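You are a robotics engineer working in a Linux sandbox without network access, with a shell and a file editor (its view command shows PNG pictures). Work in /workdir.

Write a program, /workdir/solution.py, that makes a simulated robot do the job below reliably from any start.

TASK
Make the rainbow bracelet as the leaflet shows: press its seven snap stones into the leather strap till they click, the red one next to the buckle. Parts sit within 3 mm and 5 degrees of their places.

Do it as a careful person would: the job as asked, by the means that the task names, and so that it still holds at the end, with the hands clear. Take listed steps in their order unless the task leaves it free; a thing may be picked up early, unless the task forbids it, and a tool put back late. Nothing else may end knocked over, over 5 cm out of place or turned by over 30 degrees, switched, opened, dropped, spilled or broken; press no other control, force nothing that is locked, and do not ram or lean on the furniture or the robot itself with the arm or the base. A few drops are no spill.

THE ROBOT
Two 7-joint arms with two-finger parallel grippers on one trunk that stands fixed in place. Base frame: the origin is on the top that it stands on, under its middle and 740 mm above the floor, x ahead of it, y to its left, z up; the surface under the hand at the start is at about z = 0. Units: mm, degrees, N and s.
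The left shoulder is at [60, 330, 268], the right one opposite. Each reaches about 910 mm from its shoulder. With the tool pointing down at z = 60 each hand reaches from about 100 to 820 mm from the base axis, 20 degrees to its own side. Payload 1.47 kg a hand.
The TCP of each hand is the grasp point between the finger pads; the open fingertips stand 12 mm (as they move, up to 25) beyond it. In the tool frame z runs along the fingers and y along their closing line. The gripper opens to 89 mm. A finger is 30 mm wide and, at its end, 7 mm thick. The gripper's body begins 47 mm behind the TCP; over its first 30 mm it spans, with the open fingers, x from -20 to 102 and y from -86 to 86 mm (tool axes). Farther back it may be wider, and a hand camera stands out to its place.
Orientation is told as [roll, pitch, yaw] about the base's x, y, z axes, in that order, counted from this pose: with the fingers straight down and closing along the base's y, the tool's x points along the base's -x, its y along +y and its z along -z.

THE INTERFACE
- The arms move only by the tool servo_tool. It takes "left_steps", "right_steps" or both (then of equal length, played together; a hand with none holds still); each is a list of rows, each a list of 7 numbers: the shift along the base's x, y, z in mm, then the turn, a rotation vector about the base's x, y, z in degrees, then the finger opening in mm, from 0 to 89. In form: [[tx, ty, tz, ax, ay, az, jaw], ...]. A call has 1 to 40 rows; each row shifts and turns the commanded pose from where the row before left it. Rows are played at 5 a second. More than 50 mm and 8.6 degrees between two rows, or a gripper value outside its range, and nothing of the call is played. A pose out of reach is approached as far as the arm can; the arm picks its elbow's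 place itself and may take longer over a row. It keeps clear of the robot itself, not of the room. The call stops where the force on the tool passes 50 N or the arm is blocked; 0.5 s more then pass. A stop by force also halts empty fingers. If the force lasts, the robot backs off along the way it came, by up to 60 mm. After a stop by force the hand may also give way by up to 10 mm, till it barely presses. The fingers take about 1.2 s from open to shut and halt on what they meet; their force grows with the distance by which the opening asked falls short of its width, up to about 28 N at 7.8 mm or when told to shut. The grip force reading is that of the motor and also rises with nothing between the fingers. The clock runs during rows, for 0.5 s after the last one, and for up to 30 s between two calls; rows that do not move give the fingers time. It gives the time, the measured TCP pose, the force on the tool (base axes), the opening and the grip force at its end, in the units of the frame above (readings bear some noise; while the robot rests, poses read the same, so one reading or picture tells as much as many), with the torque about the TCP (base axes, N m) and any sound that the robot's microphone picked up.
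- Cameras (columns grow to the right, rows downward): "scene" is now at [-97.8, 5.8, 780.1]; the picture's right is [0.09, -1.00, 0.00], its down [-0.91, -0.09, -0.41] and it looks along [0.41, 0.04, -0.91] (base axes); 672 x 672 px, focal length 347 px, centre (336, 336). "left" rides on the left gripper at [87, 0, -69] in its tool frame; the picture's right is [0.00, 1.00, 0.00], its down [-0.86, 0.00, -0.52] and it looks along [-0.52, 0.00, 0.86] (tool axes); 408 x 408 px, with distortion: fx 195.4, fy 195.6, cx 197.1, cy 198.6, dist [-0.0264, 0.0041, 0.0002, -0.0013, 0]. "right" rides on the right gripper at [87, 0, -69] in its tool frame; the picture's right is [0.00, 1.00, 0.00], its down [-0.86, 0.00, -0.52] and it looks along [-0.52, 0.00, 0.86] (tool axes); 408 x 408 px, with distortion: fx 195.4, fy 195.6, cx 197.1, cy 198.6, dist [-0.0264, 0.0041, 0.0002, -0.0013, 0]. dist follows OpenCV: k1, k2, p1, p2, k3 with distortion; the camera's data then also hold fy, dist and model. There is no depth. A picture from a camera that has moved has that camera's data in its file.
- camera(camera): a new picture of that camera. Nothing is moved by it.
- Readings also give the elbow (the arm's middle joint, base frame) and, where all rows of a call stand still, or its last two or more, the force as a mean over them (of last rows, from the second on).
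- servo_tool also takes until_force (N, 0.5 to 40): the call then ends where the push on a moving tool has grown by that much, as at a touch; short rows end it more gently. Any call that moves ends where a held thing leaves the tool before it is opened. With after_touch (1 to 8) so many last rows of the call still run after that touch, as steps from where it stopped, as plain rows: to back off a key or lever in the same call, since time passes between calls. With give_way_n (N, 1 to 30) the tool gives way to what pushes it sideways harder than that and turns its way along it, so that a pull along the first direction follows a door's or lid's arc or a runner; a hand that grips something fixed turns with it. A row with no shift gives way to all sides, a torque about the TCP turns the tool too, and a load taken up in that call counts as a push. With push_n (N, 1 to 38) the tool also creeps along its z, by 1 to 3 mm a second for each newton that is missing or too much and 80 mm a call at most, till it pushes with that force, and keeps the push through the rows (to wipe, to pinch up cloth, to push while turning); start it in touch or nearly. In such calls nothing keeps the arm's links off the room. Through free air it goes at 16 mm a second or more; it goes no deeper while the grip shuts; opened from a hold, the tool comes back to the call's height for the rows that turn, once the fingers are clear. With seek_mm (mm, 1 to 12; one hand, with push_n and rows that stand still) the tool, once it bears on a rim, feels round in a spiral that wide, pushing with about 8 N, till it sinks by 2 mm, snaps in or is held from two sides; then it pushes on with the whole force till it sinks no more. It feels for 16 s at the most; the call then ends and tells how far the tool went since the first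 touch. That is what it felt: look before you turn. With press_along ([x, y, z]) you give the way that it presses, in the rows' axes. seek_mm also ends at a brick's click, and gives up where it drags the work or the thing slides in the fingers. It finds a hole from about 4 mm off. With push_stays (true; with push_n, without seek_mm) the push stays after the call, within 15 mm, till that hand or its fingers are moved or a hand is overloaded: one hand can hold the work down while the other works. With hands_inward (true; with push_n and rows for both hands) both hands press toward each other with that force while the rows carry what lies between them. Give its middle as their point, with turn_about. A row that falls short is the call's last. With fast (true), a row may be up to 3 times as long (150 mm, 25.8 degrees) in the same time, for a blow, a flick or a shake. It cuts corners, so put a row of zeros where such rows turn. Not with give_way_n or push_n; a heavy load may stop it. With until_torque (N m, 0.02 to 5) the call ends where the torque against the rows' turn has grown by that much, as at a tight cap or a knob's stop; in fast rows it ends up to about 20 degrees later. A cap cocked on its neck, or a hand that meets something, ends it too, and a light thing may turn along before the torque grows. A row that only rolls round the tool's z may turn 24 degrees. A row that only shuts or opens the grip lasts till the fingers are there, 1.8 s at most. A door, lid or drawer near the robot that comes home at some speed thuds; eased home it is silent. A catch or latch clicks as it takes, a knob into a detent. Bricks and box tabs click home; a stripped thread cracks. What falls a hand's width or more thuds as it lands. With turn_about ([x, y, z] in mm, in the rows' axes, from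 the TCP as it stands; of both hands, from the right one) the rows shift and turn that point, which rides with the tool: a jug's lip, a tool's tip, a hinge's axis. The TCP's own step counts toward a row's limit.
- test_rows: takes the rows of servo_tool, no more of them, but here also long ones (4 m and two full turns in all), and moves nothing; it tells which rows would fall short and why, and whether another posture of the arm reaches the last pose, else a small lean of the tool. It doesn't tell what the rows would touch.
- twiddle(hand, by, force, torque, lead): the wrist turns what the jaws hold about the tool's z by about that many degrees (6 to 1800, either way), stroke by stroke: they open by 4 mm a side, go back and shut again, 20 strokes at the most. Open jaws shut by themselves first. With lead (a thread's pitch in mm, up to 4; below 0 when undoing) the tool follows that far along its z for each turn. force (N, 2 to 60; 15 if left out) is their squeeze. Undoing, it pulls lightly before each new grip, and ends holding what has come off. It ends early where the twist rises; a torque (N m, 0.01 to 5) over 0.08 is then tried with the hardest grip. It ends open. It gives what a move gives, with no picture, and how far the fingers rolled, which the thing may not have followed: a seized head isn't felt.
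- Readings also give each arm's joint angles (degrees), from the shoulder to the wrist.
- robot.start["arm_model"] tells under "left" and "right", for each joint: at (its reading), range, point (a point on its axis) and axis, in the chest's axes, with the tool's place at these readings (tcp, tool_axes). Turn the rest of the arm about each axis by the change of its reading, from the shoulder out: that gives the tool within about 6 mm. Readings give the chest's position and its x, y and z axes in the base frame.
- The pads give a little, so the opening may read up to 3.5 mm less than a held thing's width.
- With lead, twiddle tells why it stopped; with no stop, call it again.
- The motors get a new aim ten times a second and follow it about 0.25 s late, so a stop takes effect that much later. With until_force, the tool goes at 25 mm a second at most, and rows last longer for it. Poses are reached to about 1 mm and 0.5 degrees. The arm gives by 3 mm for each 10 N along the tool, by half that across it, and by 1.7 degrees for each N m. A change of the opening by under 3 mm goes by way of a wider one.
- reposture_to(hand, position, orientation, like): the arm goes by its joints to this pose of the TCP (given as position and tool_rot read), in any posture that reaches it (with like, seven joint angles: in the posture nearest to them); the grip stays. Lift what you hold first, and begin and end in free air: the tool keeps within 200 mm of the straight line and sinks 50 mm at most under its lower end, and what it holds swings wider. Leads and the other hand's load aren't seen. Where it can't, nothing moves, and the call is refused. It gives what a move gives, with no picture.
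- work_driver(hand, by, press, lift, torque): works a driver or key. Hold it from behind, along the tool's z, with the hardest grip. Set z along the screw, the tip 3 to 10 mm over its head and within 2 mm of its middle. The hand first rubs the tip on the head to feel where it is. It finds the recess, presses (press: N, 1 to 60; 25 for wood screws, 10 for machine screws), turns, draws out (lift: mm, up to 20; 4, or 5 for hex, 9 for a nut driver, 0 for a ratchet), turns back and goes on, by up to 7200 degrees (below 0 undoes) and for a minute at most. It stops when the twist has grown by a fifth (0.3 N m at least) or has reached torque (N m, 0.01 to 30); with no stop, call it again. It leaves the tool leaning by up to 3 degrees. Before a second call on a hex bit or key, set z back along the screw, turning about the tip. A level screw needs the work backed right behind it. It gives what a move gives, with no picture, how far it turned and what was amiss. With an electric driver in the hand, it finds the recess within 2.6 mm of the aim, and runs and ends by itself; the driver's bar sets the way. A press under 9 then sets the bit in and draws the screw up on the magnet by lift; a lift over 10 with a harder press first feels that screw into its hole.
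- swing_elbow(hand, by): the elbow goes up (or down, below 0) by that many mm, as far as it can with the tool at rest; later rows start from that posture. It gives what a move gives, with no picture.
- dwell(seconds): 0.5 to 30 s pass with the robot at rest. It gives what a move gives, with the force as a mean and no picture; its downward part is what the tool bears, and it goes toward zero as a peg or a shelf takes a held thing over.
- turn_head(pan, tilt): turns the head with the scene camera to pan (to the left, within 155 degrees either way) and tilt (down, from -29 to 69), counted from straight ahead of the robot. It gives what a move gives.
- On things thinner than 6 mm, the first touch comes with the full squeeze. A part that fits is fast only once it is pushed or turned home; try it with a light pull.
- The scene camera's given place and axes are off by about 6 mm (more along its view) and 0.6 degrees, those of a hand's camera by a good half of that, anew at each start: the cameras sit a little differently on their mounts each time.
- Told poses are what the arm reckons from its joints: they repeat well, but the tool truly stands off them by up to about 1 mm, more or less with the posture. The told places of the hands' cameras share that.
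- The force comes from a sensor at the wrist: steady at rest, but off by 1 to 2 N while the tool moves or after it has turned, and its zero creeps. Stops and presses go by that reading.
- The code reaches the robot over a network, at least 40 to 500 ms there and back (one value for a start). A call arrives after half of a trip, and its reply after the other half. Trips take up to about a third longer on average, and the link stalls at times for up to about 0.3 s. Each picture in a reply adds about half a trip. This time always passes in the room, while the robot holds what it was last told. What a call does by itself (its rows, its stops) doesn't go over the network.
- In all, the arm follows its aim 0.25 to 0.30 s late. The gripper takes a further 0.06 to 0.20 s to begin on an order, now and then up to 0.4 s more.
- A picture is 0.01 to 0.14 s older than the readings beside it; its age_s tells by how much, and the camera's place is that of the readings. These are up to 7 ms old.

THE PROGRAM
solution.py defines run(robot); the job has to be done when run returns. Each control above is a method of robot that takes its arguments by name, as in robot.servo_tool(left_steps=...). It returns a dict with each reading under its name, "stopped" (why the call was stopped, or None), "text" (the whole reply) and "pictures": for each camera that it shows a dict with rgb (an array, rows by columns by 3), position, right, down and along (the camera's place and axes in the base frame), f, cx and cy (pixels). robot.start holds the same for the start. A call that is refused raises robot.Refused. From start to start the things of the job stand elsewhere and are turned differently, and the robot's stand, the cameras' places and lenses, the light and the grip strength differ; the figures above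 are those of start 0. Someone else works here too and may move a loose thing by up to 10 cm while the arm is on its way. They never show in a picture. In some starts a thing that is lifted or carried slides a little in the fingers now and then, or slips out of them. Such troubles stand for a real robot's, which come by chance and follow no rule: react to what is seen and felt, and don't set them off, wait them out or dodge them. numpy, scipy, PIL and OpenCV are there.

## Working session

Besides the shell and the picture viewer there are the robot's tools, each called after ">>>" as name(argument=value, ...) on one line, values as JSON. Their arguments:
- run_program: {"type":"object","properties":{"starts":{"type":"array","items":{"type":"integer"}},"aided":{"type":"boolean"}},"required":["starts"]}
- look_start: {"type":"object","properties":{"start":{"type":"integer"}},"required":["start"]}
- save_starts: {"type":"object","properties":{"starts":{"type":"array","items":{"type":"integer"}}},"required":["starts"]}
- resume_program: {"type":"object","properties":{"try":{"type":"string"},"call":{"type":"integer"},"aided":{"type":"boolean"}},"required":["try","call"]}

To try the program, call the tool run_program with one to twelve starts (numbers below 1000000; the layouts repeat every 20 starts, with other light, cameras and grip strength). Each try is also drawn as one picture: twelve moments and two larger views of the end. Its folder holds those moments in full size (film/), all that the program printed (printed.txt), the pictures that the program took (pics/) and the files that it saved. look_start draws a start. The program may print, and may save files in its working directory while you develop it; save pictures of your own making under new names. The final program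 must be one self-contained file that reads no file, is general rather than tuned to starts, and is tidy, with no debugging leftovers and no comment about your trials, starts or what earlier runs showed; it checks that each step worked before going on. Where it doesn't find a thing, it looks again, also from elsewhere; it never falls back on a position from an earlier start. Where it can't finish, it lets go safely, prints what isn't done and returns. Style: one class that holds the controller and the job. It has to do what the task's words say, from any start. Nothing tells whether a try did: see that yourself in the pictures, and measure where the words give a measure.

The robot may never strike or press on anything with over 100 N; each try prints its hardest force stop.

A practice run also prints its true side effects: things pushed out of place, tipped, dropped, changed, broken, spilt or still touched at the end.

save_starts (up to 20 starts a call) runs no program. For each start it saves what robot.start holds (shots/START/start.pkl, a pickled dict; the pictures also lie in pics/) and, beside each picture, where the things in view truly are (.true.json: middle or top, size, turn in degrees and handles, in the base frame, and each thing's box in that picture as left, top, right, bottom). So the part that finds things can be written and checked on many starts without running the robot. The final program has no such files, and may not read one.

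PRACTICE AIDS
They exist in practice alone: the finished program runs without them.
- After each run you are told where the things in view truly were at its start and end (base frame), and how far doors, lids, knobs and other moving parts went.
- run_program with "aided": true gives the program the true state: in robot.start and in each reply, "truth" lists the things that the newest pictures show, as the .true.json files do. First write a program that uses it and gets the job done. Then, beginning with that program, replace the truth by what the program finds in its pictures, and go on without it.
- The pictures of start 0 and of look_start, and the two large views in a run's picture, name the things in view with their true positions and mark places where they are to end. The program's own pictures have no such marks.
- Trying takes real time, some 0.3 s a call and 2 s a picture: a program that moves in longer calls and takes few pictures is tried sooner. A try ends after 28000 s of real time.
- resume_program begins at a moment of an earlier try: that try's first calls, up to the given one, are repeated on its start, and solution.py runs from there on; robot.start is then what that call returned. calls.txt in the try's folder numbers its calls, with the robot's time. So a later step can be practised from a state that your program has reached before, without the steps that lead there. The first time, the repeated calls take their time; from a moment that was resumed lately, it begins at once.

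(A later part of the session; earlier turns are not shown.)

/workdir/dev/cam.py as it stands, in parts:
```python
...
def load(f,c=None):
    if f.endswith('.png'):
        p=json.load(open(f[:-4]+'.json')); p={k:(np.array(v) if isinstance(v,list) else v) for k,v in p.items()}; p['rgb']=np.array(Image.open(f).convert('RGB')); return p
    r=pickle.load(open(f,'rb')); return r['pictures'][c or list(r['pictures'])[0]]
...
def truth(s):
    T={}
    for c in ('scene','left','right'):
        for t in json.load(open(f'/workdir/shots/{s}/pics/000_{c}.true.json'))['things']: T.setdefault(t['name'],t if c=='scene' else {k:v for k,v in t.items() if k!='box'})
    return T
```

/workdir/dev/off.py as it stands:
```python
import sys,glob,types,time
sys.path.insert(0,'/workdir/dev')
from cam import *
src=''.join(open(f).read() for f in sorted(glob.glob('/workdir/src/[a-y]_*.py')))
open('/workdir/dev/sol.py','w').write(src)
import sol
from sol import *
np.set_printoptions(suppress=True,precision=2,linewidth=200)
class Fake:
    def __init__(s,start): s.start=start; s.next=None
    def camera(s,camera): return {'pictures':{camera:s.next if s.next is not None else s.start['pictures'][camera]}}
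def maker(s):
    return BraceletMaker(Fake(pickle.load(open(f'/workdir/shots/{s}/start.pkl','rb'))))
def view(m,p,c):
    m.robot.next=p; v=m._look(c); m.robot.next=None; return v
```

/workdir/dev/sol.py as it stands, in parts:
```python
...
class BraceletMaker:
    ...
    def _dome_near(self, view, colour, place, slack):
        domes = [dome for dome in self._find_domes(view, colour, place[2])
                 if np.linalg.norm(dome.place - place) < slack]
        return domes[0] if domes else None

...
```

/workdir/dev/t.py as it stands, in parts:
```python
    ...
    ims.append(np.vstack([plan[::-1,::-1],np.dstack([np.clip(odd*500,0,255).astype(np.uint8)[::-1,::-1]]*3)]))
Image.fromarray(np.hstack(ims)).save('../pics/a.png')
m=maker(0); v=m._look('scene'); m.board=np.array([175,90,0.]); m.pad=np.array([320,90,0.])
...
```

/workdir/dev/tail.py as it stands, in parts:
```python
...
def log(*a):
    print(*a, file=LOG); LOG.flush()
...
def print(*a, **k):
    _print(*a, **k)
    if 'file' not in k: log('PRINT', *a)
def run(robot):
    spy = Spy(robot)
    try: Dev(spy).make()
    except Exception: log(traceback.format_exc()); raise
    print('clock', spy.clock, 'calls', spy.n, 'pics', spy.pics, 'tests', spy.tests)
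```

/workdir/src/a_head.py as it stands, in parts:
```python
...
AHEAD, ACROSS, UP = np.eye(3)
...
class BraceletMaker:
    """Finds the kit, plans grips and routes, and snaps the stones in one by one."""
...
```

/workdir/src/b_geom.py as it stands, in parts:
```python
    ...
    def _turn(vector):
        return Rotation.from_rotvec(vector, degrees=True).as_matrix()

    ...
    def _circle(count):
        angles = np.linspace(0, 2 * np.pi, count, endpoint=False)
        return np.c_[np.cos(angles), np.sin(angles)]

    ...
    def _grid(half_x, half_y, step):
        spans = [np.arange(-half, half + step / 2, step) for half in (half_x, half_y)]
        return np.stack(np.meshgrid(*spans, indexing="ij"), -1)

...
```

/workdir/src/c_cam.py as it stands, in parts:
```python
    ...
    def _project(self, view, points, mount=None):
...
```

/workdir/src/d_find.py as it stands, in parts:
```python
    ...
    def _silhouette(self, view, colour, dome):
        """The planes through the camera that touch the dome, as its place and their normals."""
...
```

```bash
cd /workdir; for s in 1 2 3 4 5 7 9 11 13 17 18 19; do echo == $s $(grep CAL runs/011_start$s/log.txt); grep "^FIT" runs/011_start$s/log.txt | grep -v '\[0. 0. 0.\].*tilt 0' | sed 's/pad.*//' ; done; grep -h "^FIT teal\|^FIT green" runs/011_start5/log.txt runs/011_start19/log.txt | sed 's/pad.*//'
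```

```text
== 1 CAL right [4.0, -0.51, -6.42, 0.01, -0.22, -0.12] [174.57, 139.91, -0.01] CAL left [-0.83, 1.81, 10.1, 0.43, -0.17, -0.15] [174.72, 139.7, -0.11]
== 2 CAL right [1.85, -0.23, -6.56, 0.2, -0.03, -0.0] [275.05, 90.66, 0.07] CAL left [2.28, -0.89, 0.93, 0.13, -0.11, -0.03] [275.08, 90.58, 0.05]
FIT orange 3 [498.1  74.9  11.4] [-5.5 -4.2  0. ] 0.23 TRUE [498.0, 74.0, 8.0] tilt 0 
== 3 CAL right [2.47, 3.49, -1.53, 0.15, -0.06, 0.01] [74.9, 40.2, -0.48]
FIT yellow 3 [132.1  99.4  10.4] [-6.  15.1  0. ] 0.23 TRUE [132.0, 99.0, 8.0] tilt 0 
== 4 CAL right [-0.89, -2.17, 6.22, -0.07, -0.02, -0.05] [224.9, 89.65, -0.26] CAL left [-1.02, -0.4, 5.99, 0.1, 0.03, -0.01] [224.18, 89.62, -0.03]
== 5 CAL right [1.53, -1.74, 1.5, -0.13, -0.05, 0.02] [224.26, 39.2, -0.19] CAL left [0.04, -0.21, 2.86, 0.11, -0.24, -0.15] [225.24, 40.33, 0.07]
FIT green 2 [378.3 221.2  10.4] [15.1 -3.2  0. ] 0.2 TRUE [378.0, 220.0, 8.0] tilt 0 
FIT teal 2 [ 423.6 -133.2   10.3] [-9.1 15.3  0. ] 0.23 TRUE [425.0, -133.0, 8.0] tilt 0 
FIT teal 2 [ 298.5 -147.4   10. ] [0. 0. 0.] 0.35 TRUE [300.0, -148.0, 8.0] tilt 25 
FIT teal 3 [ 298.6 -147.3   10. ] [0. 0. 0.] 0.38 TRUE [300.0, -148.0, 8.0] tilt 25 
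FIT teal 2 [ 299.6 -149.2   10. ] [0. 0. 0.] 0.42 TRUE [301.0, -149.0, 8.0] tilt 25 
FIT teal 3 [ 300.  -149.3   10.6] [ -4.2 -14.7   0. ] 0.19 TRUE [301.0, -149.0, 8.0] tilt 25 
== 7 CAL right [0.43, -0.93, -4.03, 0.01, 0.08, 0.02] [125.35, 39.34, -0.41]
FIT red 3 [ 106.5 -180.7   11.5] [  95.9 -135.5    0. ] 0.16 TRUE [107.0, -180.0, 8.0] tilt 0 
FIT orange 2 [333.3  26.9  10.1] [-5.4 27.   0. ] 0.14 TRUE [333.0, 28.0, 9.0] tilt 34 
FIT orange 3 [333.4  26.9  10.2] [-3.6 26.   0. ] 0.29 TRUE [333.0, 28.0, 9.0] tilt 34 
FIT blue 2 [248.8 176.4  10.5] [-33.4   1.9   0. ] 0.19 TRUE [249.0, 176.0, 9.0] tilt 33 
FIT blue 3 [248.7 176.2  10.3] [-21.4  -0.2   0. ] 0.31 TRUE [249.0, 176.0, 9.0] tilt 33 
== 9 CAL right [-0.01, -1.61, 0.84, 0.3, -0.11, -0.12] [175.91, 140.03, -0.06] CAL left [-0.9, -0.57, -1.83, 0.16, 0.04, 0.06] [175.19, 139.83, -0.38]
FIT orange 2 [395.2 171.   10.2] [21.3 12.   0. ] 0.2 TRUE [395.0, 171.0, 8.0] tilt 0 
FIT yellow 3 [ 91.5 179.4  11. ] [-164.9  -40.     0. ] 0.23 TRUE [91.0, 180.0, 8.0] tilt 0 
FIT green 2 [287.3 401.5  10.1] [23.  17.5  0. ] 0.24 TRUE [287.0, 402.0, 8.0] tilt 0 
FIT green 2 [275.  -51.2  10.1] [10.7 25.2  0. ] 0.17 TRUE [274.0, -51.0, 8.0] tilt 25 
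FIT green 3 [275.  -51.2  10.3] [10.7 28.9  0. ] 0.25 TRUE [274.0, -51.0, 8.0] tilt 25 
FIT teal 2 [331.3   2.4  10.2] [23.9  1.6  0. ] 0.31 TRUE [332.0, 4.0, 9.0] tilt 34 
FIT teal 3 [331.6   2.5  10.3] [22.7  1.7  0. ] 0.62 TRUE [332.0, 4.0, 9.0] tilt 34 
== 11 CAL right [1.32, 1.34, 3.38, 0.11, -0.13, -0.05] [124.37, -60.47, 0.44] CAL left [1.5, -0.41, -2.84, -0.04, 0.04, 0.04] [125.08, -59.73, 0.07]
FIT orange 2 [294.1 -60.   15. ] [10.1 14.1  0. ] 0.24 TRUE [295.0, -60.0, 12.0] tilt 0 
FIT green 2 [346.9 109.9  10.2] [-13.5  19.2   0. ] 0.19 TRUE [347.0, 109.0, 8.0] tilt 0 
FIT green 2 [274.2 129.5  10.2] [-11.6  20.3   0. ] 0.25 TRUE [274.0, 129.0, 8.0] tilt 24 
FIT green 3 [273.9 129.3  10. ] [0. 0. 0.] 0.42 TRUE [274.0, 129.0, 8.0] tilt 24 
== 13 CAL right [3.49, -1.69, 2.7, 0.07, -0.15, -0.04] [124.98, 89.76, -0.11] CAL left [-0.53, 2.06, 2.91, 0.11, 0.02, 0.01] [124.47, 89.5, -0.21]
FIT red 2 [201.  -61.7  10.4] [ 8.6 14.4  0. ] 0.18 TRUE [201.0, -62.0, 8.0] tilt 0 
FIT red 3 [201.4 -61.9  11.7] [ -78.8 -144.4    0. ] 0.18 TRUE [201.0, -62.0, 8.0] tilt 0 
FIT orange 2 [341.3  75.7  10.3] [-12.8  18.8   0. ] 0.22 TRUE [342.0, 76.0, 8.0] tilt 0 
FIT yellow 2 [171.  116.3  10.3] [ 0.2 20.4  0. ] 0.28 TRUE [171.0, 117.0, 8.0] tilt 0 
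FIT yellow 3 [171.3 116.4  11.3] [ -20.  -158.8    0. ] 0.28 TRUE [171.0, 117.0, 8.0] tilt 0 
FIT yellow 2 [ 300.8 -120.2   10.1] [16.4 21.9  0. ] 0.22 TRUE [301.0, -120.0, 8.0] tilt 0 
FIT yellow 2 [ 310.9 -120.2   10. ] [0. 0. 0.] 0.24 TRUE [311.0, -120.0, 8.0] tilt 25 
FIT yellow 3 [ 311.  -120.2   10. ] [0. 0. 0.] 0.33 TRUE [311.0, -120.0, 8.0] tilt 25 
FIT yellow 2 [ 309.3 -130.4   10. ] [0. 0. 0.] 0.39 TRUE [309.0, -130.0, 8.0] tilt 25 
FIT yellow 3 [ 309.3 -130.4   10. ] [0. 0. 0.] 0.42 TRUE [309.0, -130.0, 8.0] tilt 25 
== 17 CAL right [0.16, 0.13, 5.41, 0.17, -0.09, -0.05] [125.6, 90.12, 0.17] CAL left [2.15, 1.24, -0.1, 0.22, -0.16, -0.06] [125.54, 89.84, 0.18]
FIT green 2 [327.  216.4  10.3] [-1.  22.4  0. ] 0.39 TRUE [326.0, 216.0, 9.0] tilt 33 
FIT green 3 [327.3 216.4  10.3] [ 2.4 22.8  0. ] 0.38 TRUE [326.0, 216.0, 9.0] tilt 33 
== 18 CAL right [0.29, -1.22, -2.89, -0.23, 0.18, 0.02] [175.01, 39.99, -0.09] CAL left [2.02, -0.1, 4.03, -0.02, -0.1, -0.03] [174.96, 39.05, 0.06]
FIT orange 2 [377.5  48.7  10.2] [-3.9 24.   0. ] 0.29 TRUE [376.0, 49.0, 9.0] tilt 32 
FIT orange 3 [377.7  48.6  10.2] [-3.9 24.2  0. ] 0.33 TRUE [376.0, 49.0, 9.0] tilt 32 
== 19 CAL right [-0.5, -0.47, 5.42, 0.19, 0.08, 0.03] [224.83, 140.32, -0.2] CAL left [-4.11, 2.33, 2.49, -0.0, 0.0, -0.1] [224.48, 140.9, -0.31]
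FIT orange 3 [445.4 152.9  10.4] [11.3 12.5  0. ] 0.29 TRUE [446.0, 152.0, 8.0] tilt 0 
FIT green 2 [302.8 387.5  10.1] [21.3 18.8  0. ] 0.21 TRUE [303.0, 387.0, 8.0] tilt 0 
FIT green 2 [308.  -49.3  10. ] [0. 0. 0.] 0.38 TRUE [309.0, -50.0, 8.0] tilt 25 
FIT green 3 [308.  -49.3  10. ] [0. 0. 0.] 0.44 TRUE [309.0, -50.0, 8.0] tilt 25 
FIT green 2 [300.5 -49.7  10.3] [14.8  9.6  0. ] 0.25 TRUE [301.0, -50.0, 8.0] tilt 25 
FIT green 3 [300.4 -49.7  10.3] [16.7 10.6  0. ] 0.31 TRUE [301.0, -50.0, 8.0] tilt 25 
FIT purple 2 [312.3 101.2  10.6] [  4.9 -34.    0. ] 0.31 TRUE [314.0, 100.0, 9.0] tilt 34 
FIT purple 3 [312.4 101.4  10.3] [  1.  -20.7   0. ] 0.47 TRUE [314.0, 100.0, 9.0] tilt 34 
FIT green 2 [378.3 221.2  10.4] [15.1 -3.2  0. ] 0.2 TRUE [378.0, 220.0, 8.0] tilt 0 
FIT green 3 [378.3 221.3  10. ] [0. 0. 0.] 0.33 TRUE [378.0, 220.0, 8.0] tilt 0 
FIT teal 2 [ 423.6 -133.2   10.3] [-9.1 15.3  0. ] 0.23 TRUE [425.0, -133.0, 8.0] tilt 0 
FIT teal 3 [ 423.5 -133.4   10. ] [0. 0. 0.] 0.36 TRUE [425.0, -133.0, 8.0] tilt 0 
FIT teal 2 [ 298.5 -147.4   10. ] [0. 0. 0.] 0.35 TRUE [300.0, -148.0, 8.0] tilt 25 
FIT teal 3 [ 298.6 -147.3   10. ] [0. 0. 0.] 0.38 TRUE [300.0, -148.0, 8.0] tilt 25 
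FIT teal 2 [ 299.6 -149.2   10. ] [0. 0. 0.] 0.42 TRUE [301.0, -149.0, 8.0] tilt 25 
FIT teal 3 [ 300.  -149.3   10.6] [ -4.2 -14.7   0. ] 0.19 TRUE [301.0, -149.0, 8.0] tilt 25 
FIT green 2 [302.8 387.5  10.1] [21.3 18.8  0. ] 0.21 TRUE [303.0, 387.0, 8.0] tilt 0 
FIT green 3 [302.8 387.5  10. ] [0. 0. 0.] 0.44 TRUE [303.0, 387.0, 8.0] tilt 0 
FIT green 2 [308.  -49.3  10. ] [0. 0. 0.] 0.38 TRUE [309.0, -50.0, 8.0] tilt 25 
FIT green 3 [308.  -49.3  10. ] [0. 0. 0.] 0.44 TRUE [309.0, -50.0, 8.0] tilt 25 
FIT green 2 [300.5 -49.7  10.3] [14.8  9.6  0. ] 0.25 TRUE [301.0, -50.0, 8.0] tilt 25 
FIT green 3 [300.4 -49.7  10.3] [16.7 10.6  0. ] 0.31 TRUE [301.0, -50.0, 8.0] tilt 25 
FIT teal 2 [445.7  75.1  10. ] [0. 0. 0.] 0.43 TRUE [447.0, 74.0, 8.0] tilt 0 
FIT teal 3 [445.9  75.1  10. ] [0. 0. 0.] 0.41 TRUE [447.0, 74.0, 8.0] tilt 0 
```

```bash
cd /workdir/dev && cat > data.py <<'E'
from off import *
import os,re
def cases(pattern):
    """(run, colour, truth, [(meta, file)]) for each measurement of a stone"""
    out=[]
    for d in sorted(glob.glob('/workdir/runs/'+pattern)):
        M=pickle.load(open(d+'/meta.pkl','rb')); files=sorted([f for f in glob.glob(d+'/pics/*.png') if '/000_' not in f],key=lambda f:int(f.split('/')[-1].split('_')[0]))
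        F=dict(zip(sorted(M),files)); cur=None; last=[]
        for l in open(d+'/log.txt'):
            m=re.match(r'  #(\d+) camera',l)
            if m: last.append(int(m[1]))
            if l.startswith('FIT'):
                _,c,n=l.split()[:3]
                if n=='2' or cur is None:
                    cur=Record(run=d.split('/')[-1],colour=c,truth=M[last[-1]]['T'].get(c),ns=last[-int(n):],M=M,F=F); out.append(cur)
                else: cur.ns.append(last[-1])
    return [c for c in out if all(n in c.F for n in c.ns)]
def setup(c,n):
    m=BraceletMaker(Fake({})); 
    for k,v in c.M[n].items(): setattr(m,k,v)
    f=c.F[n]; return m,view(m,load(f),f.split('_')[-1][:-4])
E
cat > t3.py <<'E'
from data import *
C=cases('011_*'); print(len(C))
sel=[c for c in C if c.truth['tilt']>3][:12]+[c for c in C if c.truth['tilt']<=3][3::7][:12]
T=[]
for c in sel:
    row=[]
    for n in (c.ns+c.ns)[:3]:
        m,v=setup(c,n); u=m._project(v,np.array(c.truth['centre']))
        im=cv2.getRectSubPix(load(c.F[n])['rgb'],(46,46),tuple(map(float,u))); im=cv2.resize(im,(160,160),interpolation=cv2.INTER_CUBIC)
        cv2.putText(im,f"{c.run[9:]} {c.truth['tilt']}",(2,12),0,.4,(255,255,255)); row.append(im)
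    T.append(np.hstack(row))
Image.fromarray(np.vstack([np.hstack(T[i:i+3]) for i in range(0,24,3)])).save('../pics/a.png')
print(sel[0].truth,sel[2].truth)
E
python t3.py
```

```text
98
{'name': 'green snap stone', 'centre': [274.0, 129.0, 8.0], 'size': [20.0, 20.0, 16.0], 'yaw': -63.0, 'tilt': 24, 'foot_top_z': [-5.0, 21.0]} {'name': 'yellow snap stone', 'centre': [309.0, -130.0, 8.0], 'size': [20.0, 20.0, 16.0], 'yaw': 162.0, 'tilt': 25, 'foot_top_z': [-4.0, 20.0]}
```

View /workdir/pics/a.png

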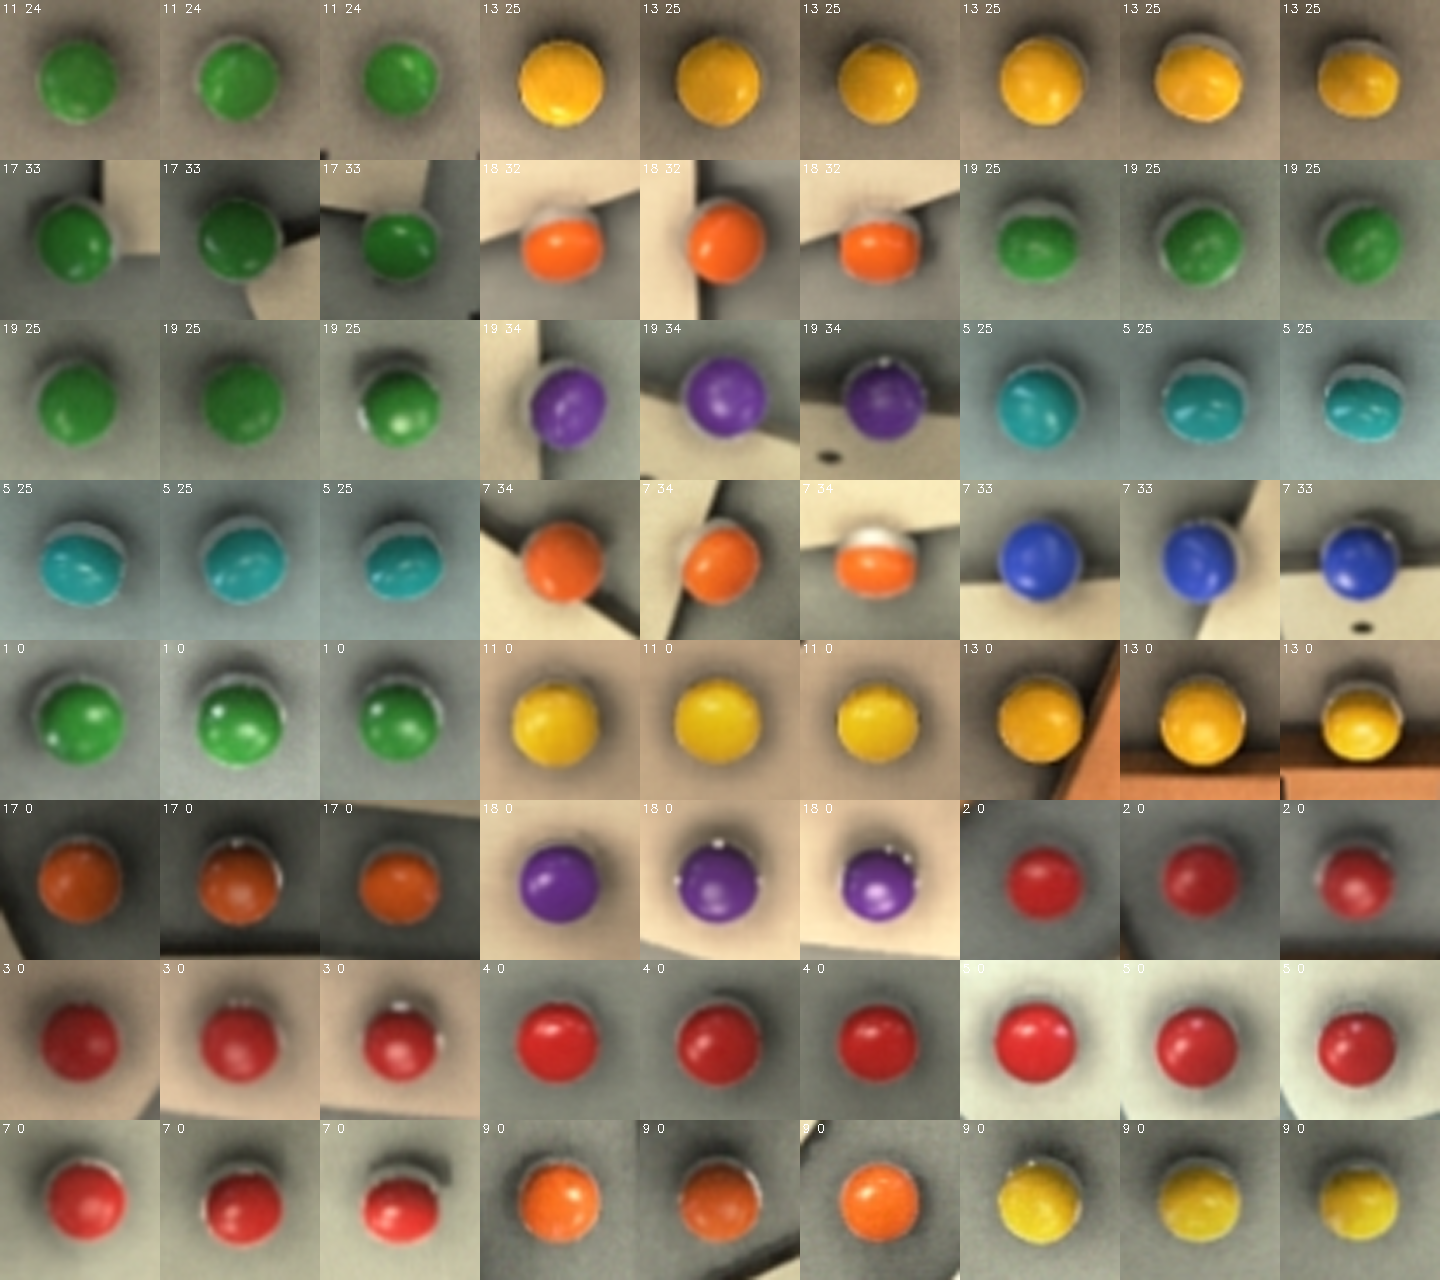

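```bash
cd /workdir/dev && cat > t4.py <<'E'
from data import *
C=cases('011_*'); D=[]
for c in C:
    S=[]
    for n in c.ns:
        m,v=setup(c,n); d=m._dome_near(v,c.colour,np.array(c.truth['centre'])+[0,0,5],8)
        if d: S.append(m._silhouette(v,c.colour,d))
    D.append((c.run,c.colour,c.truth,S))
pickle.dump(D,open('/tmp/D.pkl','wb'))
E
python t4.py; cat > t5.py <<'E'
from off import *
m=BraceletMaker(Fake({})); D=pickle.load(open('/tmp/D.pkl','rb'))
def ext(t,a,b,c):
    s=np.sqrt(np.maximum(1-t*t,0)); h=np.hypot(a*s,b*t)
    return np.where(b*b*t/h>-c,h,a*np.sqrt(1-(c/b)**2)*s-c*t)
def resid(S,X,A,sh):
    R=[]
    for C,N in S:
        r=(N@(X-C))[:,None]+ext(N@A.T,*sh)
        U=np.linalg.svd(N-N.mean(0),full_matrices=False)[0][:,:2]
        R.append(r-U@(U.T@r))
    R=np.array(R); mu=R.mean(1,keepdims=True)
    return R-mu+W*(mu-mu.mean(0)),mu.mean(0)[0]
W=.5
def ring(t): return m._turn(np.c_[m._circle(72)*t,np.zeros(72)])@UP if t>3 else UP[None]
def tot(sh):
    out=[]
    for run,col,T,S in D:
        R,mu=resid(S,np.array(T['centre'])+[0,0,2],ring(T['tilt']),sh); k=(R**2).sum((0,1)).argmin(); out.append(np.r_[R[...,k].ravel(),mu[k]])
    return np.concatenate(out)
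f=least_squares(tot,[9.5,6,.3],diff_step=1e-3); print(f.x,f.fun.std(),tot([9.5,6,0]).std())
G=m._grid(50,50,2).reshape(-1,2); A=m._turn(np.c_[G,0*G[:,0]])@UP
up=[]
for run,col,T,S in D:
    o=[]
    for SS in (S[:2],S):
        R,mu=resid(SS,np.array(T['centre'])+[0,0,2],A,f.x); e=np.sqrt((R**2).mean((0,1))); k=e.argmin(); o.append((G[k],e[k],e[len(e)//2],mu[k]))
    if T['tilt']<=3: up.append([np.hypot(*x[0]) for x in o])
    if T['tilt']>3 or max(up[-1])>12: print(run,col,T['tilt'],*[f'{g} |{np.hypot(*g):.0f}| {e:.3f} up {e0:.3f} mu {mu:.2f};' for g,e,e0,mu in o])
print(np.percentile(up,[50,90,97,100],axis=0))
E
python t5.py
```

```text
[9.5  7.45 2.29] 0.22005412731033502 0.2980945433658983
011_start11 orange 0 [10. 12.] |16| 0.162 up 0.189 mu -0.03; [0. 6.] |6| 0.158 up 0.170 mu -0.11;
011_start11 orange 0 [-8. 10.] |13| 0.100 up 0.137 mu 0.06; [-8. 10.] |13| 0.099 up 0.140 mu 0.05;
011_start11 green 0 [-14.  14.] |20| 0.189 up 0.253 mu -0.07; [-10.  10.] |14| 0.189 up 0.228 mu -0.08;
011_start11 green 24 [-6. 14.] |15| 0.172 up 0.201 mu -0.13; [-6. 14.] |15| 0.157 up 0.195 mu -0.09;
011_start11 teal 0 [ -6. -14.] |15| 0.371 up 0.421 mu -0.40; [  0. -12.] |12| 0.346 up 0.372 mu -0.31;
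011_start13 red 0 [ 8. 14.] |16| 0.141 up 0.174 mu 0.18; [2. 6.] |6| 0.166 up 0.186 mu 0.19;
011_start13 orange 0 [-16.  28.] |32| 0.180 up 0.234 mu -0.01; [-4. 10.] |11| 0.183 up 0.198 mu -0.03;
011_start13 yellow 0 [-12.  20.] |23| 0.246 up 0.352 mu -0.34; [-4. 18.] |18| 0.257 up 0.339 mu -0.22;
011_start13 yellow 0 [14. 10.] |17| 0.151 up 0.184 mu 0.18; [4. 2.] |4| 0.174 up 0.179 mu 0.07;
011_start13 yellow 25 [ 6. -4.] |7| 0.177 up 0.194 mu 0.01; [10.  2.] |10| 0.202 up 0.230 mu 0.09;
011_start13 yellow 25 [-22.   2.] |22| 0.183 up 0.310 mu 0.06; [-24.   0.] |24| 0.180 up 0.409 mu 0.07;
011_start13 teal 0 [4. 6.] |7| 0.143 up 0.160 mu 0.12; [12.  2.] |12| 0.199 up 0.252 mu 0.04;
011_start13 blue 0 [12.  8.] |14| 0.303 up 0.337 mu -0.24; [-10.   0.] |10| 0.384 up 0.395 mu -0.10;
011_start17 green 33 [-2. 30.] |30| 0.223 up 0.396 mu 0.01; [ 0. 30.] |30| 0.200 up 0.384 mu 0.08;
011_start18 orange 32 [ 0. 36.] |36| 0.130 up 0.628 mu -0.01; [ 2. 36.] |36| 0.125 up 0.682 mu -0.01;
011_start18 yellow 0 [ -4. -18.] |18| 0.707 up 0.777 mu -0.02; [ -4. -18.] |18| 0.707 up 0.777 mu -0.02;
011_start19 orange 0 [8. 8.] |11| 0.170 up 0.187 mu 0.21; [10. 12.] |16| 0.161 up 0.210 mu 0.21;
011_start19 green 0 [28. 24.] |37| 0.158 up 0.205 mu -0.00; [2. 0.] |2| 0.183 up 0.188 mu 0.01;
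011_start19 green 25 [  2. -24.] |24| 0.173 up 0.387 mu 0.12; [  4. -22.] |22| 0.186 up 0.366 mu 0.15;
011_start19 green 25 [26.  2.] |26| 0.170 up 0.261 mu -0.09; [20.  4.] |20| 0.233 up 0.331 mu 0.02;
011_start19 purple 34 [ -2. -38.] |38| 0.189 up 0.423 mu 0.10; [ -2. -32.] |32| 0.262 up 0.424 mu 0.13;
011_start2 orange 0 [-10. -12.] |16| 0.212 up 0.252 mu 0.20; [-4. -6.] |7| 0.212 up 0.222 mu 0.27;
011_start2 blue 0 [-10.   2.] |10| 0.165 up 0.205 mu -0.20; [-12.   2.] |12| 0.177 up 0.231 mu -0.19;
011_start2 purple 0 [-8. 10.] |13| 0.183 up 0.244 mu -0.04; [-8. 10.] |13| 0.221 up 0.268 mu -0.01;
011_start3 yellow 0 [ 6. 10.] |12| 0.134 up 0.175 mu 0.04; [-12.  16.] |20| 0.199 up 0.255 mu 0.14;
011_start3 green 0 [-2.  8.] |8| 0.195 up 0.208 mu 0.18; [-8. 12.] |14| 0.214 up 0.250 mu 0.28;
011_start3 blue 0 [-28.   6.] |29| 0.318 up 0.340 mu -0.15; [ 2. 10.] |10| 0.285 up 0.316 mu -0.06;
011_start3 purple 0 [ 6. 12.] |13| 0.219 up 0.257 mu 0.09; [ 4. 10.] |11| 0.206 up 0.234 mu 0.16;
011_start4 purple 0 [  0. -14.] |14| 0.205 up 0.237 mu 0.07; [ 0. -8.] |8| 0.199 up 0.209 mu 0.10;
011_start5 green 0 [12. -4.] |13| 0.146 up 0.182 mu 0.19; [4. 2.] |4| 0.192 up 0.193 mu 0.07;
011_start5 teal 0 [-10.  14.] |17| 0.147 up 0.200 mu 0.09; [-8.  6.] |10| 0.146 up 0.182 mu 0.02;
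011_start5 teal 25 [-22.  -2.] |22| 0.130 up 0.323 mu 0.02; [-24.  -2.] |24| 0.148 up 0.414 mu 0.00;
011_start5 teal 25 [-10. -26.] |28| 0.126 up 0.470 mu -0.13; [-10. -24.] |26| 0.138 up 0.487 mu -0.05;
011_start7 orange 34 [ 2. 38.] |38| 0.142 up 0.491 mu -0.12; [ 2. 38.] |38| 0.191 up 0.745 mu -0.02;
011_start7 green 0 [-18.  -6.] |19| 0.207 up 0.254 mu 0.08; [-12.   0.] |12| 0.189 up 0.220 mu 0.13;
011_start7 blue 33 [-38.  -8.] |39| 0.153 up 0.363 mu -0.23; [-24.  -4.] |24| 0.252 up 0.361 mu -0.03;
011_start9 orange 0 [26. 10.] |28| 0.173 up 0.198 mu 0.04; [4. 4.] |6| 0.167 up 0.175 mu -0.04;
011_start9 green 0 [36. 20.] |41| 0.202 up 0.225 mu -0.09; [6. 6.] |8| 0.198 up 0.207 mu -0.05;
011_start9 green 25 [ 4. 24.] |24| 0.148 up 0.245 mu -0.14; [ 2. 26.] |26| 0.190 up 0.391 mu -0.18;
011_start9 teal 34 [34. -4.] |34| 0.223 up 0.629 mu -0.12; [30. -2.] |30| 0.440 up 0.654 mu -0.02;
[[ 7.61  6.  ]
 [18.07 12.17]
 [30.48 17.06]
 [41.18 20.  ]]
```

```bash
cd /workdir; grep -n -A200 "ATTEMPT yellow" runs/011_start9/log.txt | grep -B2 -A1 "FIT\|PLAN\|close on" | grep -v "camera\|^--\|test" | cut -c1-200 | head -48; grep -A22 "ATTEMPT green" runs/011_start17/log.txt | head -22 | cut -c1-200; grep -h STOP runs/011_*/log.txt | sed 's/.*STOP//; s/row [0-9]*//; s/left\|right//' | cut -c1-120 | sort | uniq -c; echo; for s in 1 2 3 4 5 7 9 11 13 17 18 19; do echo $s $(grep "17r.*HEARD snap" runs/011_start$s/log.txt | sed 's/.* p \[[^,]*,[^,]*, \([^]]*\)\].*gap \([0-9.]*\).*/\1\/\2/') seek $(grep -c "seek_mm.*snap" runs/011_start$s/log.txt); done
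```

```text
141-  #146 t186.7 l 1r [0. 0. 0.]  p [106.9, 105.9, 84.8] [-15.2, -1.3, -169.7] F [0.0, -0.2, 0.2] gap 26.4  
143-FIT yellow 2 [115.  127.4  10. ] [0. 0. 0.] 0.36 TRUE [115.0, 128.0, 8.0] tilt 0 pad [323.6 140.8  -0.9]
144-PLAN yellow left hold [-0.5  0.  21. ] -10 grip [119.2 127.4  30.6   0.1  10.  179.6] set [175.3 160.7  48.3  10.   -0.1  89.6] cost 17 True cpu 0.2
145-  #151 t189.3 l 7r [21.8 21.4 -0. ]  p [128.9, 127.4, 85.4] [0.1, -10.1, 179.4] F [-0.1, 0.1, 0.2] gap 26.4  
146-  #152 t190.1 l 1r [0. 0. 0.]  p [129.2, 127.3, 85.5] [0.1, -10.2, 179.5] F [-0.1, 0.1, 0.1] gap 26.4  
148-FIT yellow 3 [115.1 127.5  10. ] [0. 0. 0.] 0.6 TRUE [115.0, 128.0, 8.0] tilt 0 pad [323.6 140.8  -0.9]
149-  #154 t191.7 l 3r [ -7.3   0.2 -40.1]  p [121.9, 127.9, 45.1] [-0.2, -9.9, 179.9] F [0.1, -0.1, 0.1] gap 26.4  
151-  #156 t194.4 l 1r [0. 0. 0.]  p [118.9, 127.5, 31.0] [0.3, -9.9, 179.4] F [0.1, 0.2, 0.0] gap 0.0  
152-  #157 t195.8 l 1r [0. 0. 0.]  p [118.9, 127.6, 30.9] [0.3, -9.9, 179.4] F [0.2, 0.1, -0.1] gap 26.8  
153-PRINT The yellow stone needs another go: the fingers didn't close on its rim
154-  #158 t197.2 l 4r [ 0.   0.  49.5]  p [119.2, 127.5, 80.3] [0.3, -9.8, 179.4] F [-0.1, 0.2, -0.3] gap 26.8  
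165-  #169 t212.5 l 1r [0. 0. 0.]  p [91.5, 174.4, 88.6] [-2.3, -15.0, 110.2] F [0.1, 0.0, -0.2] gap 26.8  
167-FIT yellow 2 [ 91.5 179.4  10. ] [0. 0. 0.] 0.35 TRUE [91.0, 180.0, 8.0] tilt 0 pad [324. 140.   0.]
168-PLAN yellow left hold [-0.5  0.  21. ] -10 grip [ 92.  175.3  30.6   9.9   1.2  97.1] set [175.3 160.7  48.3  10.   -0.1  89.6] cost 28 True cpu 0.1
169-  #174 t215.0 l 7r [ 1.7 -8.6 -3.8]  p [93.4, 166.1, 84.9] [-0.1, -10.0, 97.1] F [0.2, 0.1, -0.3] gap 26.8  
170-  #175 t215.8 l 1r [0. 0. 0.]  p [93.5, 165.9, 85.2] [0.1, -10.1, 97.2] F [0.2, 0.0, -0.2] gap 26.8  
172-FIT yellow 3 [ 91.5 179.3  10. ] [0. 0. 0.] 0.39 TRUE [91.0, 180.0, 8.0] tilt 0 pad [322.2 139.6   0.4]
173-  #177 t217.5 l 3r [ -1.2   6.6 -39.8]  p [91.5, 172.0, 45.1] [0.1, -10.2, 97.2] F [0.1, 0.2, -0.2] gap 26.8  
181-  #185 t224.3 l 1r [0. 0. 0.]  p [92.6, 173.4, 42.2] [0.2, -9.7, 97.2] F [0.0, 0.1, 0.1] gap 0.0  
182-  #186 t225.7 l 1r [0. 0. 0.]  p [92.5, 173.4, 42.2] [0.2, -9.7, 97.2] F [0.1, 0.0, 0.1] gap 26.8  
183-PRINT The yellow stone needs another go: the fingers didn't close on its rim
184-  #187 t227.1 l 4r [ 0.   0.  38.2]  p [92.5, 173.2, 81.4] [0.1, -9.8, 97.2] F [0.0, 0.0, 0.0] gap 26.8  
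195-  #198 t242.4 l 1r [0. 0. 0.]  p [93.9, 157.4, 85.8] [-4.0, -27.7, 110.9] F [0.3, 0.0, 0.1] gap 26.8  
197-FIT yellow 2 [ 91.3 179.3  10. ] [0. 0. 0.] 0.35 TRUE [91.0, 180.0, 8.0] tilt 0 pad [324. 140.   0.]
198-PLAN yellow left hold [-0.5  0.  21. ] -10 grip [ 91.8 175.2  30.6   9.9   1.2  97.1] set [175.3 160.7  48.3  10.   -0.1  89.6] cost 28 True cpu 0.1
199-  #203 t245.2 l 8r [-0.9  8.3 -1. ]  p [92.9, 165.3, 84.2] [-0.5, -9.9, 97.3] F [0.3, 0.2, 0.2] gap 26.8  
200-  #204 t245.9 l 1r [0. 0. 0.]  p [93.1, 165.1, 84.5] [-0.2, -9.9, 97.3] F [0.3, 0.1, 0.2] gap 26.8  
202-FIT yellow 3 [ 91.4 179.3  10. ] [0. 0. 0.] 0.37 TRUE [91.0, 180.0, 8.0] tilt 0 pad [322.3 139.8   0.3]
203-  #206 t247.6 l 3r [ -0.8   7.5 -39.1]  p [92.2, 173.1, 46.0] [-0.2, -10.0, 97.3] F [0.2, 0.2, 0.4] gap 26.8  
211-  #214 t254.7 l 1r [0. 0. 0.]  p [92.1, 173.3, 41.4] [-0.2, -10.0, 97.3] F [-0.2, 0.0, 0.1] gap 0.0  
212-  #215 t256.0 l 1r [0. 0. 0.]  p [92.1, 173.3, 41.4] [-0.2, -10.0, 97.3] F [-0.1, 0.1, 0.0] gap 26.8  
213-PRINT The yellow stone needs another go: the fingers didn't close on its rim
214-  #216 t257.4 l 4r [ 0.  0. 39.]  p [92.1, 173.5, 80.7] [-0.2, -9.9, 97.3] F [-0.3, -0.1, -0.1] gap 26.8  
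225-  #227 t272.4 l 1r [0. 0. 0.]  p [93.7, 156.9, 85.2] [-4.5, -27.8, 111.4] F [0.1, 0.1, 0.1] gap 26.8  
227-FIT yellow 2 [ 91.1 179.6  10. ] [0. 0. 0.] 0.39 TRUE [91.0, 180.0, 8.0] tilt 0 pad [324. 140.   0.]
228-PLAN yellow left hold [-0.5  0.  21. ] -10 grip [ 91.6 175.5  30.6   9.9   1.2  97.1] set [175.3 160.7  48.3  10.   -0.1  89.6] cost 28 True cpu 0.1
229-  #232 t275.1 l 8r [-0.9  9.1 -0.4]  p [93.0, 166.1, 85.4] [-0.2, -9.8, 96.9] F [0.1, 0.2, 0.4] gap 26.8  
230-  #233 t275.9 l 1r [0. 0. 0.]  p [92.4, 166.8, 85.0] [0.1, -9.9, 96.9] F [0.0, 0.2, 0.1] gap 26.8  
232-FIT yellow 3 [ 91.2 179.5  10. ] [0. 0. 0.] 0.38 TRUE [91.0, 180.0, 8.0] tilt 0 pad [322.  139.9   0.2]
233-  #235 t277.9 l 3r [ -0.4   6.  -39.6]  p [92.6, 172.1, 45.7] [0.1, -10.0, 97.0] F [-0.1, 0.3, 0.3] gap 26.8  
241-  #243 t284.7 l 1r [0. 0. 0.]  p [91.7, 174.0, 41.3] [0.1, -10.0, 96.9] F [-0.1, 0.0, 0.1] gap 0.0  
242-  #244 t286.1 l 1r [0. 0. 0.]  p [91.6, 174.0, 41.3] [0.1, -10.0, 96.9] F [0.0, -0.1, 0.1] gap 26.8  
243-PRINT The yellow stone needs another go: the fingers didn't close on its rim
244-  #245 t287.5 l 4r [ 0.   0.  39.1]  p [91.7, 174.0, 80.6] [0.1, -10.0, 96.9] F [0.0, -0.2, 0.0] gap 26.8  
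255-  #256 t301.8 l 1r [0. 0. 0.]  p [91.2, 173.4, 88.8] [-2.2, -14.9, 110.4] F [0.1, -0.2, 0.3] gap 26.8  
257-FIT yellow 2 [ 91.4 179.4  10. ] [0. 0. 0.] 0.31 TRUE [91.0, 180.0, 8.0] tilt 0 pad [324. 140.   0.]
258-PLAN yellow left hold [-0.5  0.  21. ] -10 grip [ 91.9 175.3  30.6   9.9   1.2  97.1] set [175.3 160.7  48.3  10.   -0.1  89.6] cost 28 True cpu 0.1
259-  #261 t304.4 l 7r [ 1.9 -7.6 -4. ]  p [93.4, 165.6, 85.2] [-0.2, -10.1, 97.1] F [0.2, -0.2, 0.3] gap 26.8  
ATTEMPT green
  #119 t147.1 l 8r [201.7 115.2 -16.3]  p [327.5, 230.7, 87.6] [0.3, 0.2, 89.8] F [-0.4, -0.3, 0.0] gap 26.4  
  #120 t147.9 l 1r [0. 0. 0.]  p [327.5, 230.6, 87.6] [0.3, 0.2, 89.8] F [-0.1, 0.0, 0.0] gap 26.4  
  #121 camera {'camera': 'left'} 
  #123 t150.6 l 9r [-14.7 -10.1   0.4]  p [313.4, 220.8, 87.9] [0.1, -0.1, 160.2] F [-0.7, 1.3, -0.3] gap 26.4  
  #124 t151.5 l 1r [0. 0. 0.]  p [313.3, 220.8, 87.8] [0.2, -0.1, 160.0] F [-0.7, 1.2, -0.3] gap 26.4  
  #125 camera {'camera': 'left'} 
FIT green 2 [327.  216.4  10.3] [-1.  22.4  0. ] 0.39 TRUE [326.0, 216.0, 9.0] tilt 33 pad [270.1  89.7   0.2]
PLAN green left hold [-6.   0.  20.6] 0 grip [329.4 215.7  31.6  -1.   22.4   9.9] set [125.6  83.8  48.3   0.    0.   90.2] cost 35 True cpu 0.2
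  #129 t157.2 l 22r [37.1 -4.2 -5.4]  p [350.8, 216.4, 83.8] [2.7, 22.2, 10.5] F [0.8, -2.8, -0.3] gap 26.4  
  #130 t158.1 l 1r [0. 0. 0.]  p [350.5, 216.2, 83.8] [2.7, 22.2, 10.6] F [1.1, -3.0, -0.2] gap 26.4  
  #131 camera {'camera': 'left'} 
FIT green 3 [327.3 216.4  10.3] [ 2.4 22.8  0. ] 0.38 TRUE [326.0, 216.0, 9.0] tilt 33 pad [270.8  90.    0.2]
  #132 t159.6 l 3r [-15.1  -0.3 -38.4]  p [335.7, 215.9, 44.9] [3.4, 22.3, 10.8] F [1.0, -2.8, -0.1] gap 26.4  
  #133 t161.0 l 4r [ -6.   -0.2 -13.3] {'until_force': 6.0} p [329.5, 216.4, 31.9] [2.9, 22.4, 10.2] F [0.2, 0.0, 0.0] gap 26.4  
  #134 t161.9 l 1r [ 0.1 -0.6 -0.3]  p [329.0, 215.1, 31.7] [2.9, 22.4, 10.2] F [0.1, 0.0, -0.1] gap 26.4  
  #135 t162.7 l 1r [ 0.5  0.5 -0.1]  p [330.3, 216.1, 31.7] [2.8, 22.4, 10.2] F [0.1, -0.1, 0.0] gap 26.4  
  #136 t163.6 l 1r [-0.5 -0.3 -0.1]  p [329.0, 215.2, 31.7] [2.9, 22.4, 10.2] F [0.0, 0.1, 0.0] gap 26.4  
  #137 t164.4 l 1r [ 0.5  0.4 -0.1]  p [330.2, 216.0, 31.7] [2.8, 22.4, 10.2] F [0.0, 0.0, -0.1] gap 26.4  
  #138 t165.6 l 1r [0. 0. 0.]  p [330.1, 216.0, 30.5] [2.9, 22.4, 10.2] F [0.0, 0.1, 0.0] gap 19.5  
  #139 t167.1 l 4r [ 0.   0.  48.4]  p [329.6, 216.3, 80.3] [2.8, 22.4, 10.2] F [0.3, 0.2, 0.0] gap 19.5  
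HELD green [-5.2 -0.  19.8]
      7  stopped in  ( hand): it sank and bears again, or is held from two sides; the commanded pose is now the measured one
      1  stopped in  ( hand): the arm was blocked (arm near the robot's body); the commanded pose is now the measured one
    103  stopped in  ( hand): the force on the tool changed by as much as was asked; the commanded pose now lies on the row's li

1 48.2/20.0 47.1/20.0 48.4/20.0 47.8/19.6 48.6/20.0 48.4/19.6 48.8/20.0 seek 0
2 48.9/20.1 50.1/19.7 47.7/20.1 51.0/19.7 48.2/20.1 48.4/20.1 47.8/20.1 seek 0
3 47.9/19.6 48.6/20.0 50.8/19.6 48.7/19.6 48.2/19.6 49.0/20.0 48.4/19.6 seek 0
4 48.0/19.9 48.2/19.9 48.2/19.9 49.2/19.6 47.6/19.9 49.1/19.6 48.0/19.9 seek 0
5 47.8/19.9 48.3/19.9 47.9/19.9 48.1/19.9 48.9/19.9 seek 2
7 52.5/19.9 48.1/19.9 47.9/19.9 48.8/19.9 48.3/19.9 47.9/19.6 49.2/19.9 seek 0
9 48.9/19.6 47.9/20.0 49.8/19.6 48.4/20.0 51.8/20.0 48.6/20.0 seek 1
11 49.8/19.7 48.8/19.9 48.8/19.7 46.5/19.9 48.3/19.9 48.5/19.7 48.4/19.7 seek 0
13 47.6/20.0 49.5/19.6 47.8/19.6 52.1/20.0 48.3/19.6 seek 2
17 48.2/20.1 49.9/19.5 48.7/19.5 seek 0
18 48.7/19.7 48.3/19.9 48.4/19.9 48.9/19.7 48.5/19.7 47.8/19.7 seek 1
19 50.8/19.7 48.6/20.1 51.2/19.7 49.0/20.1 49.1/19.7 47.9/20.1 seek 1
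```

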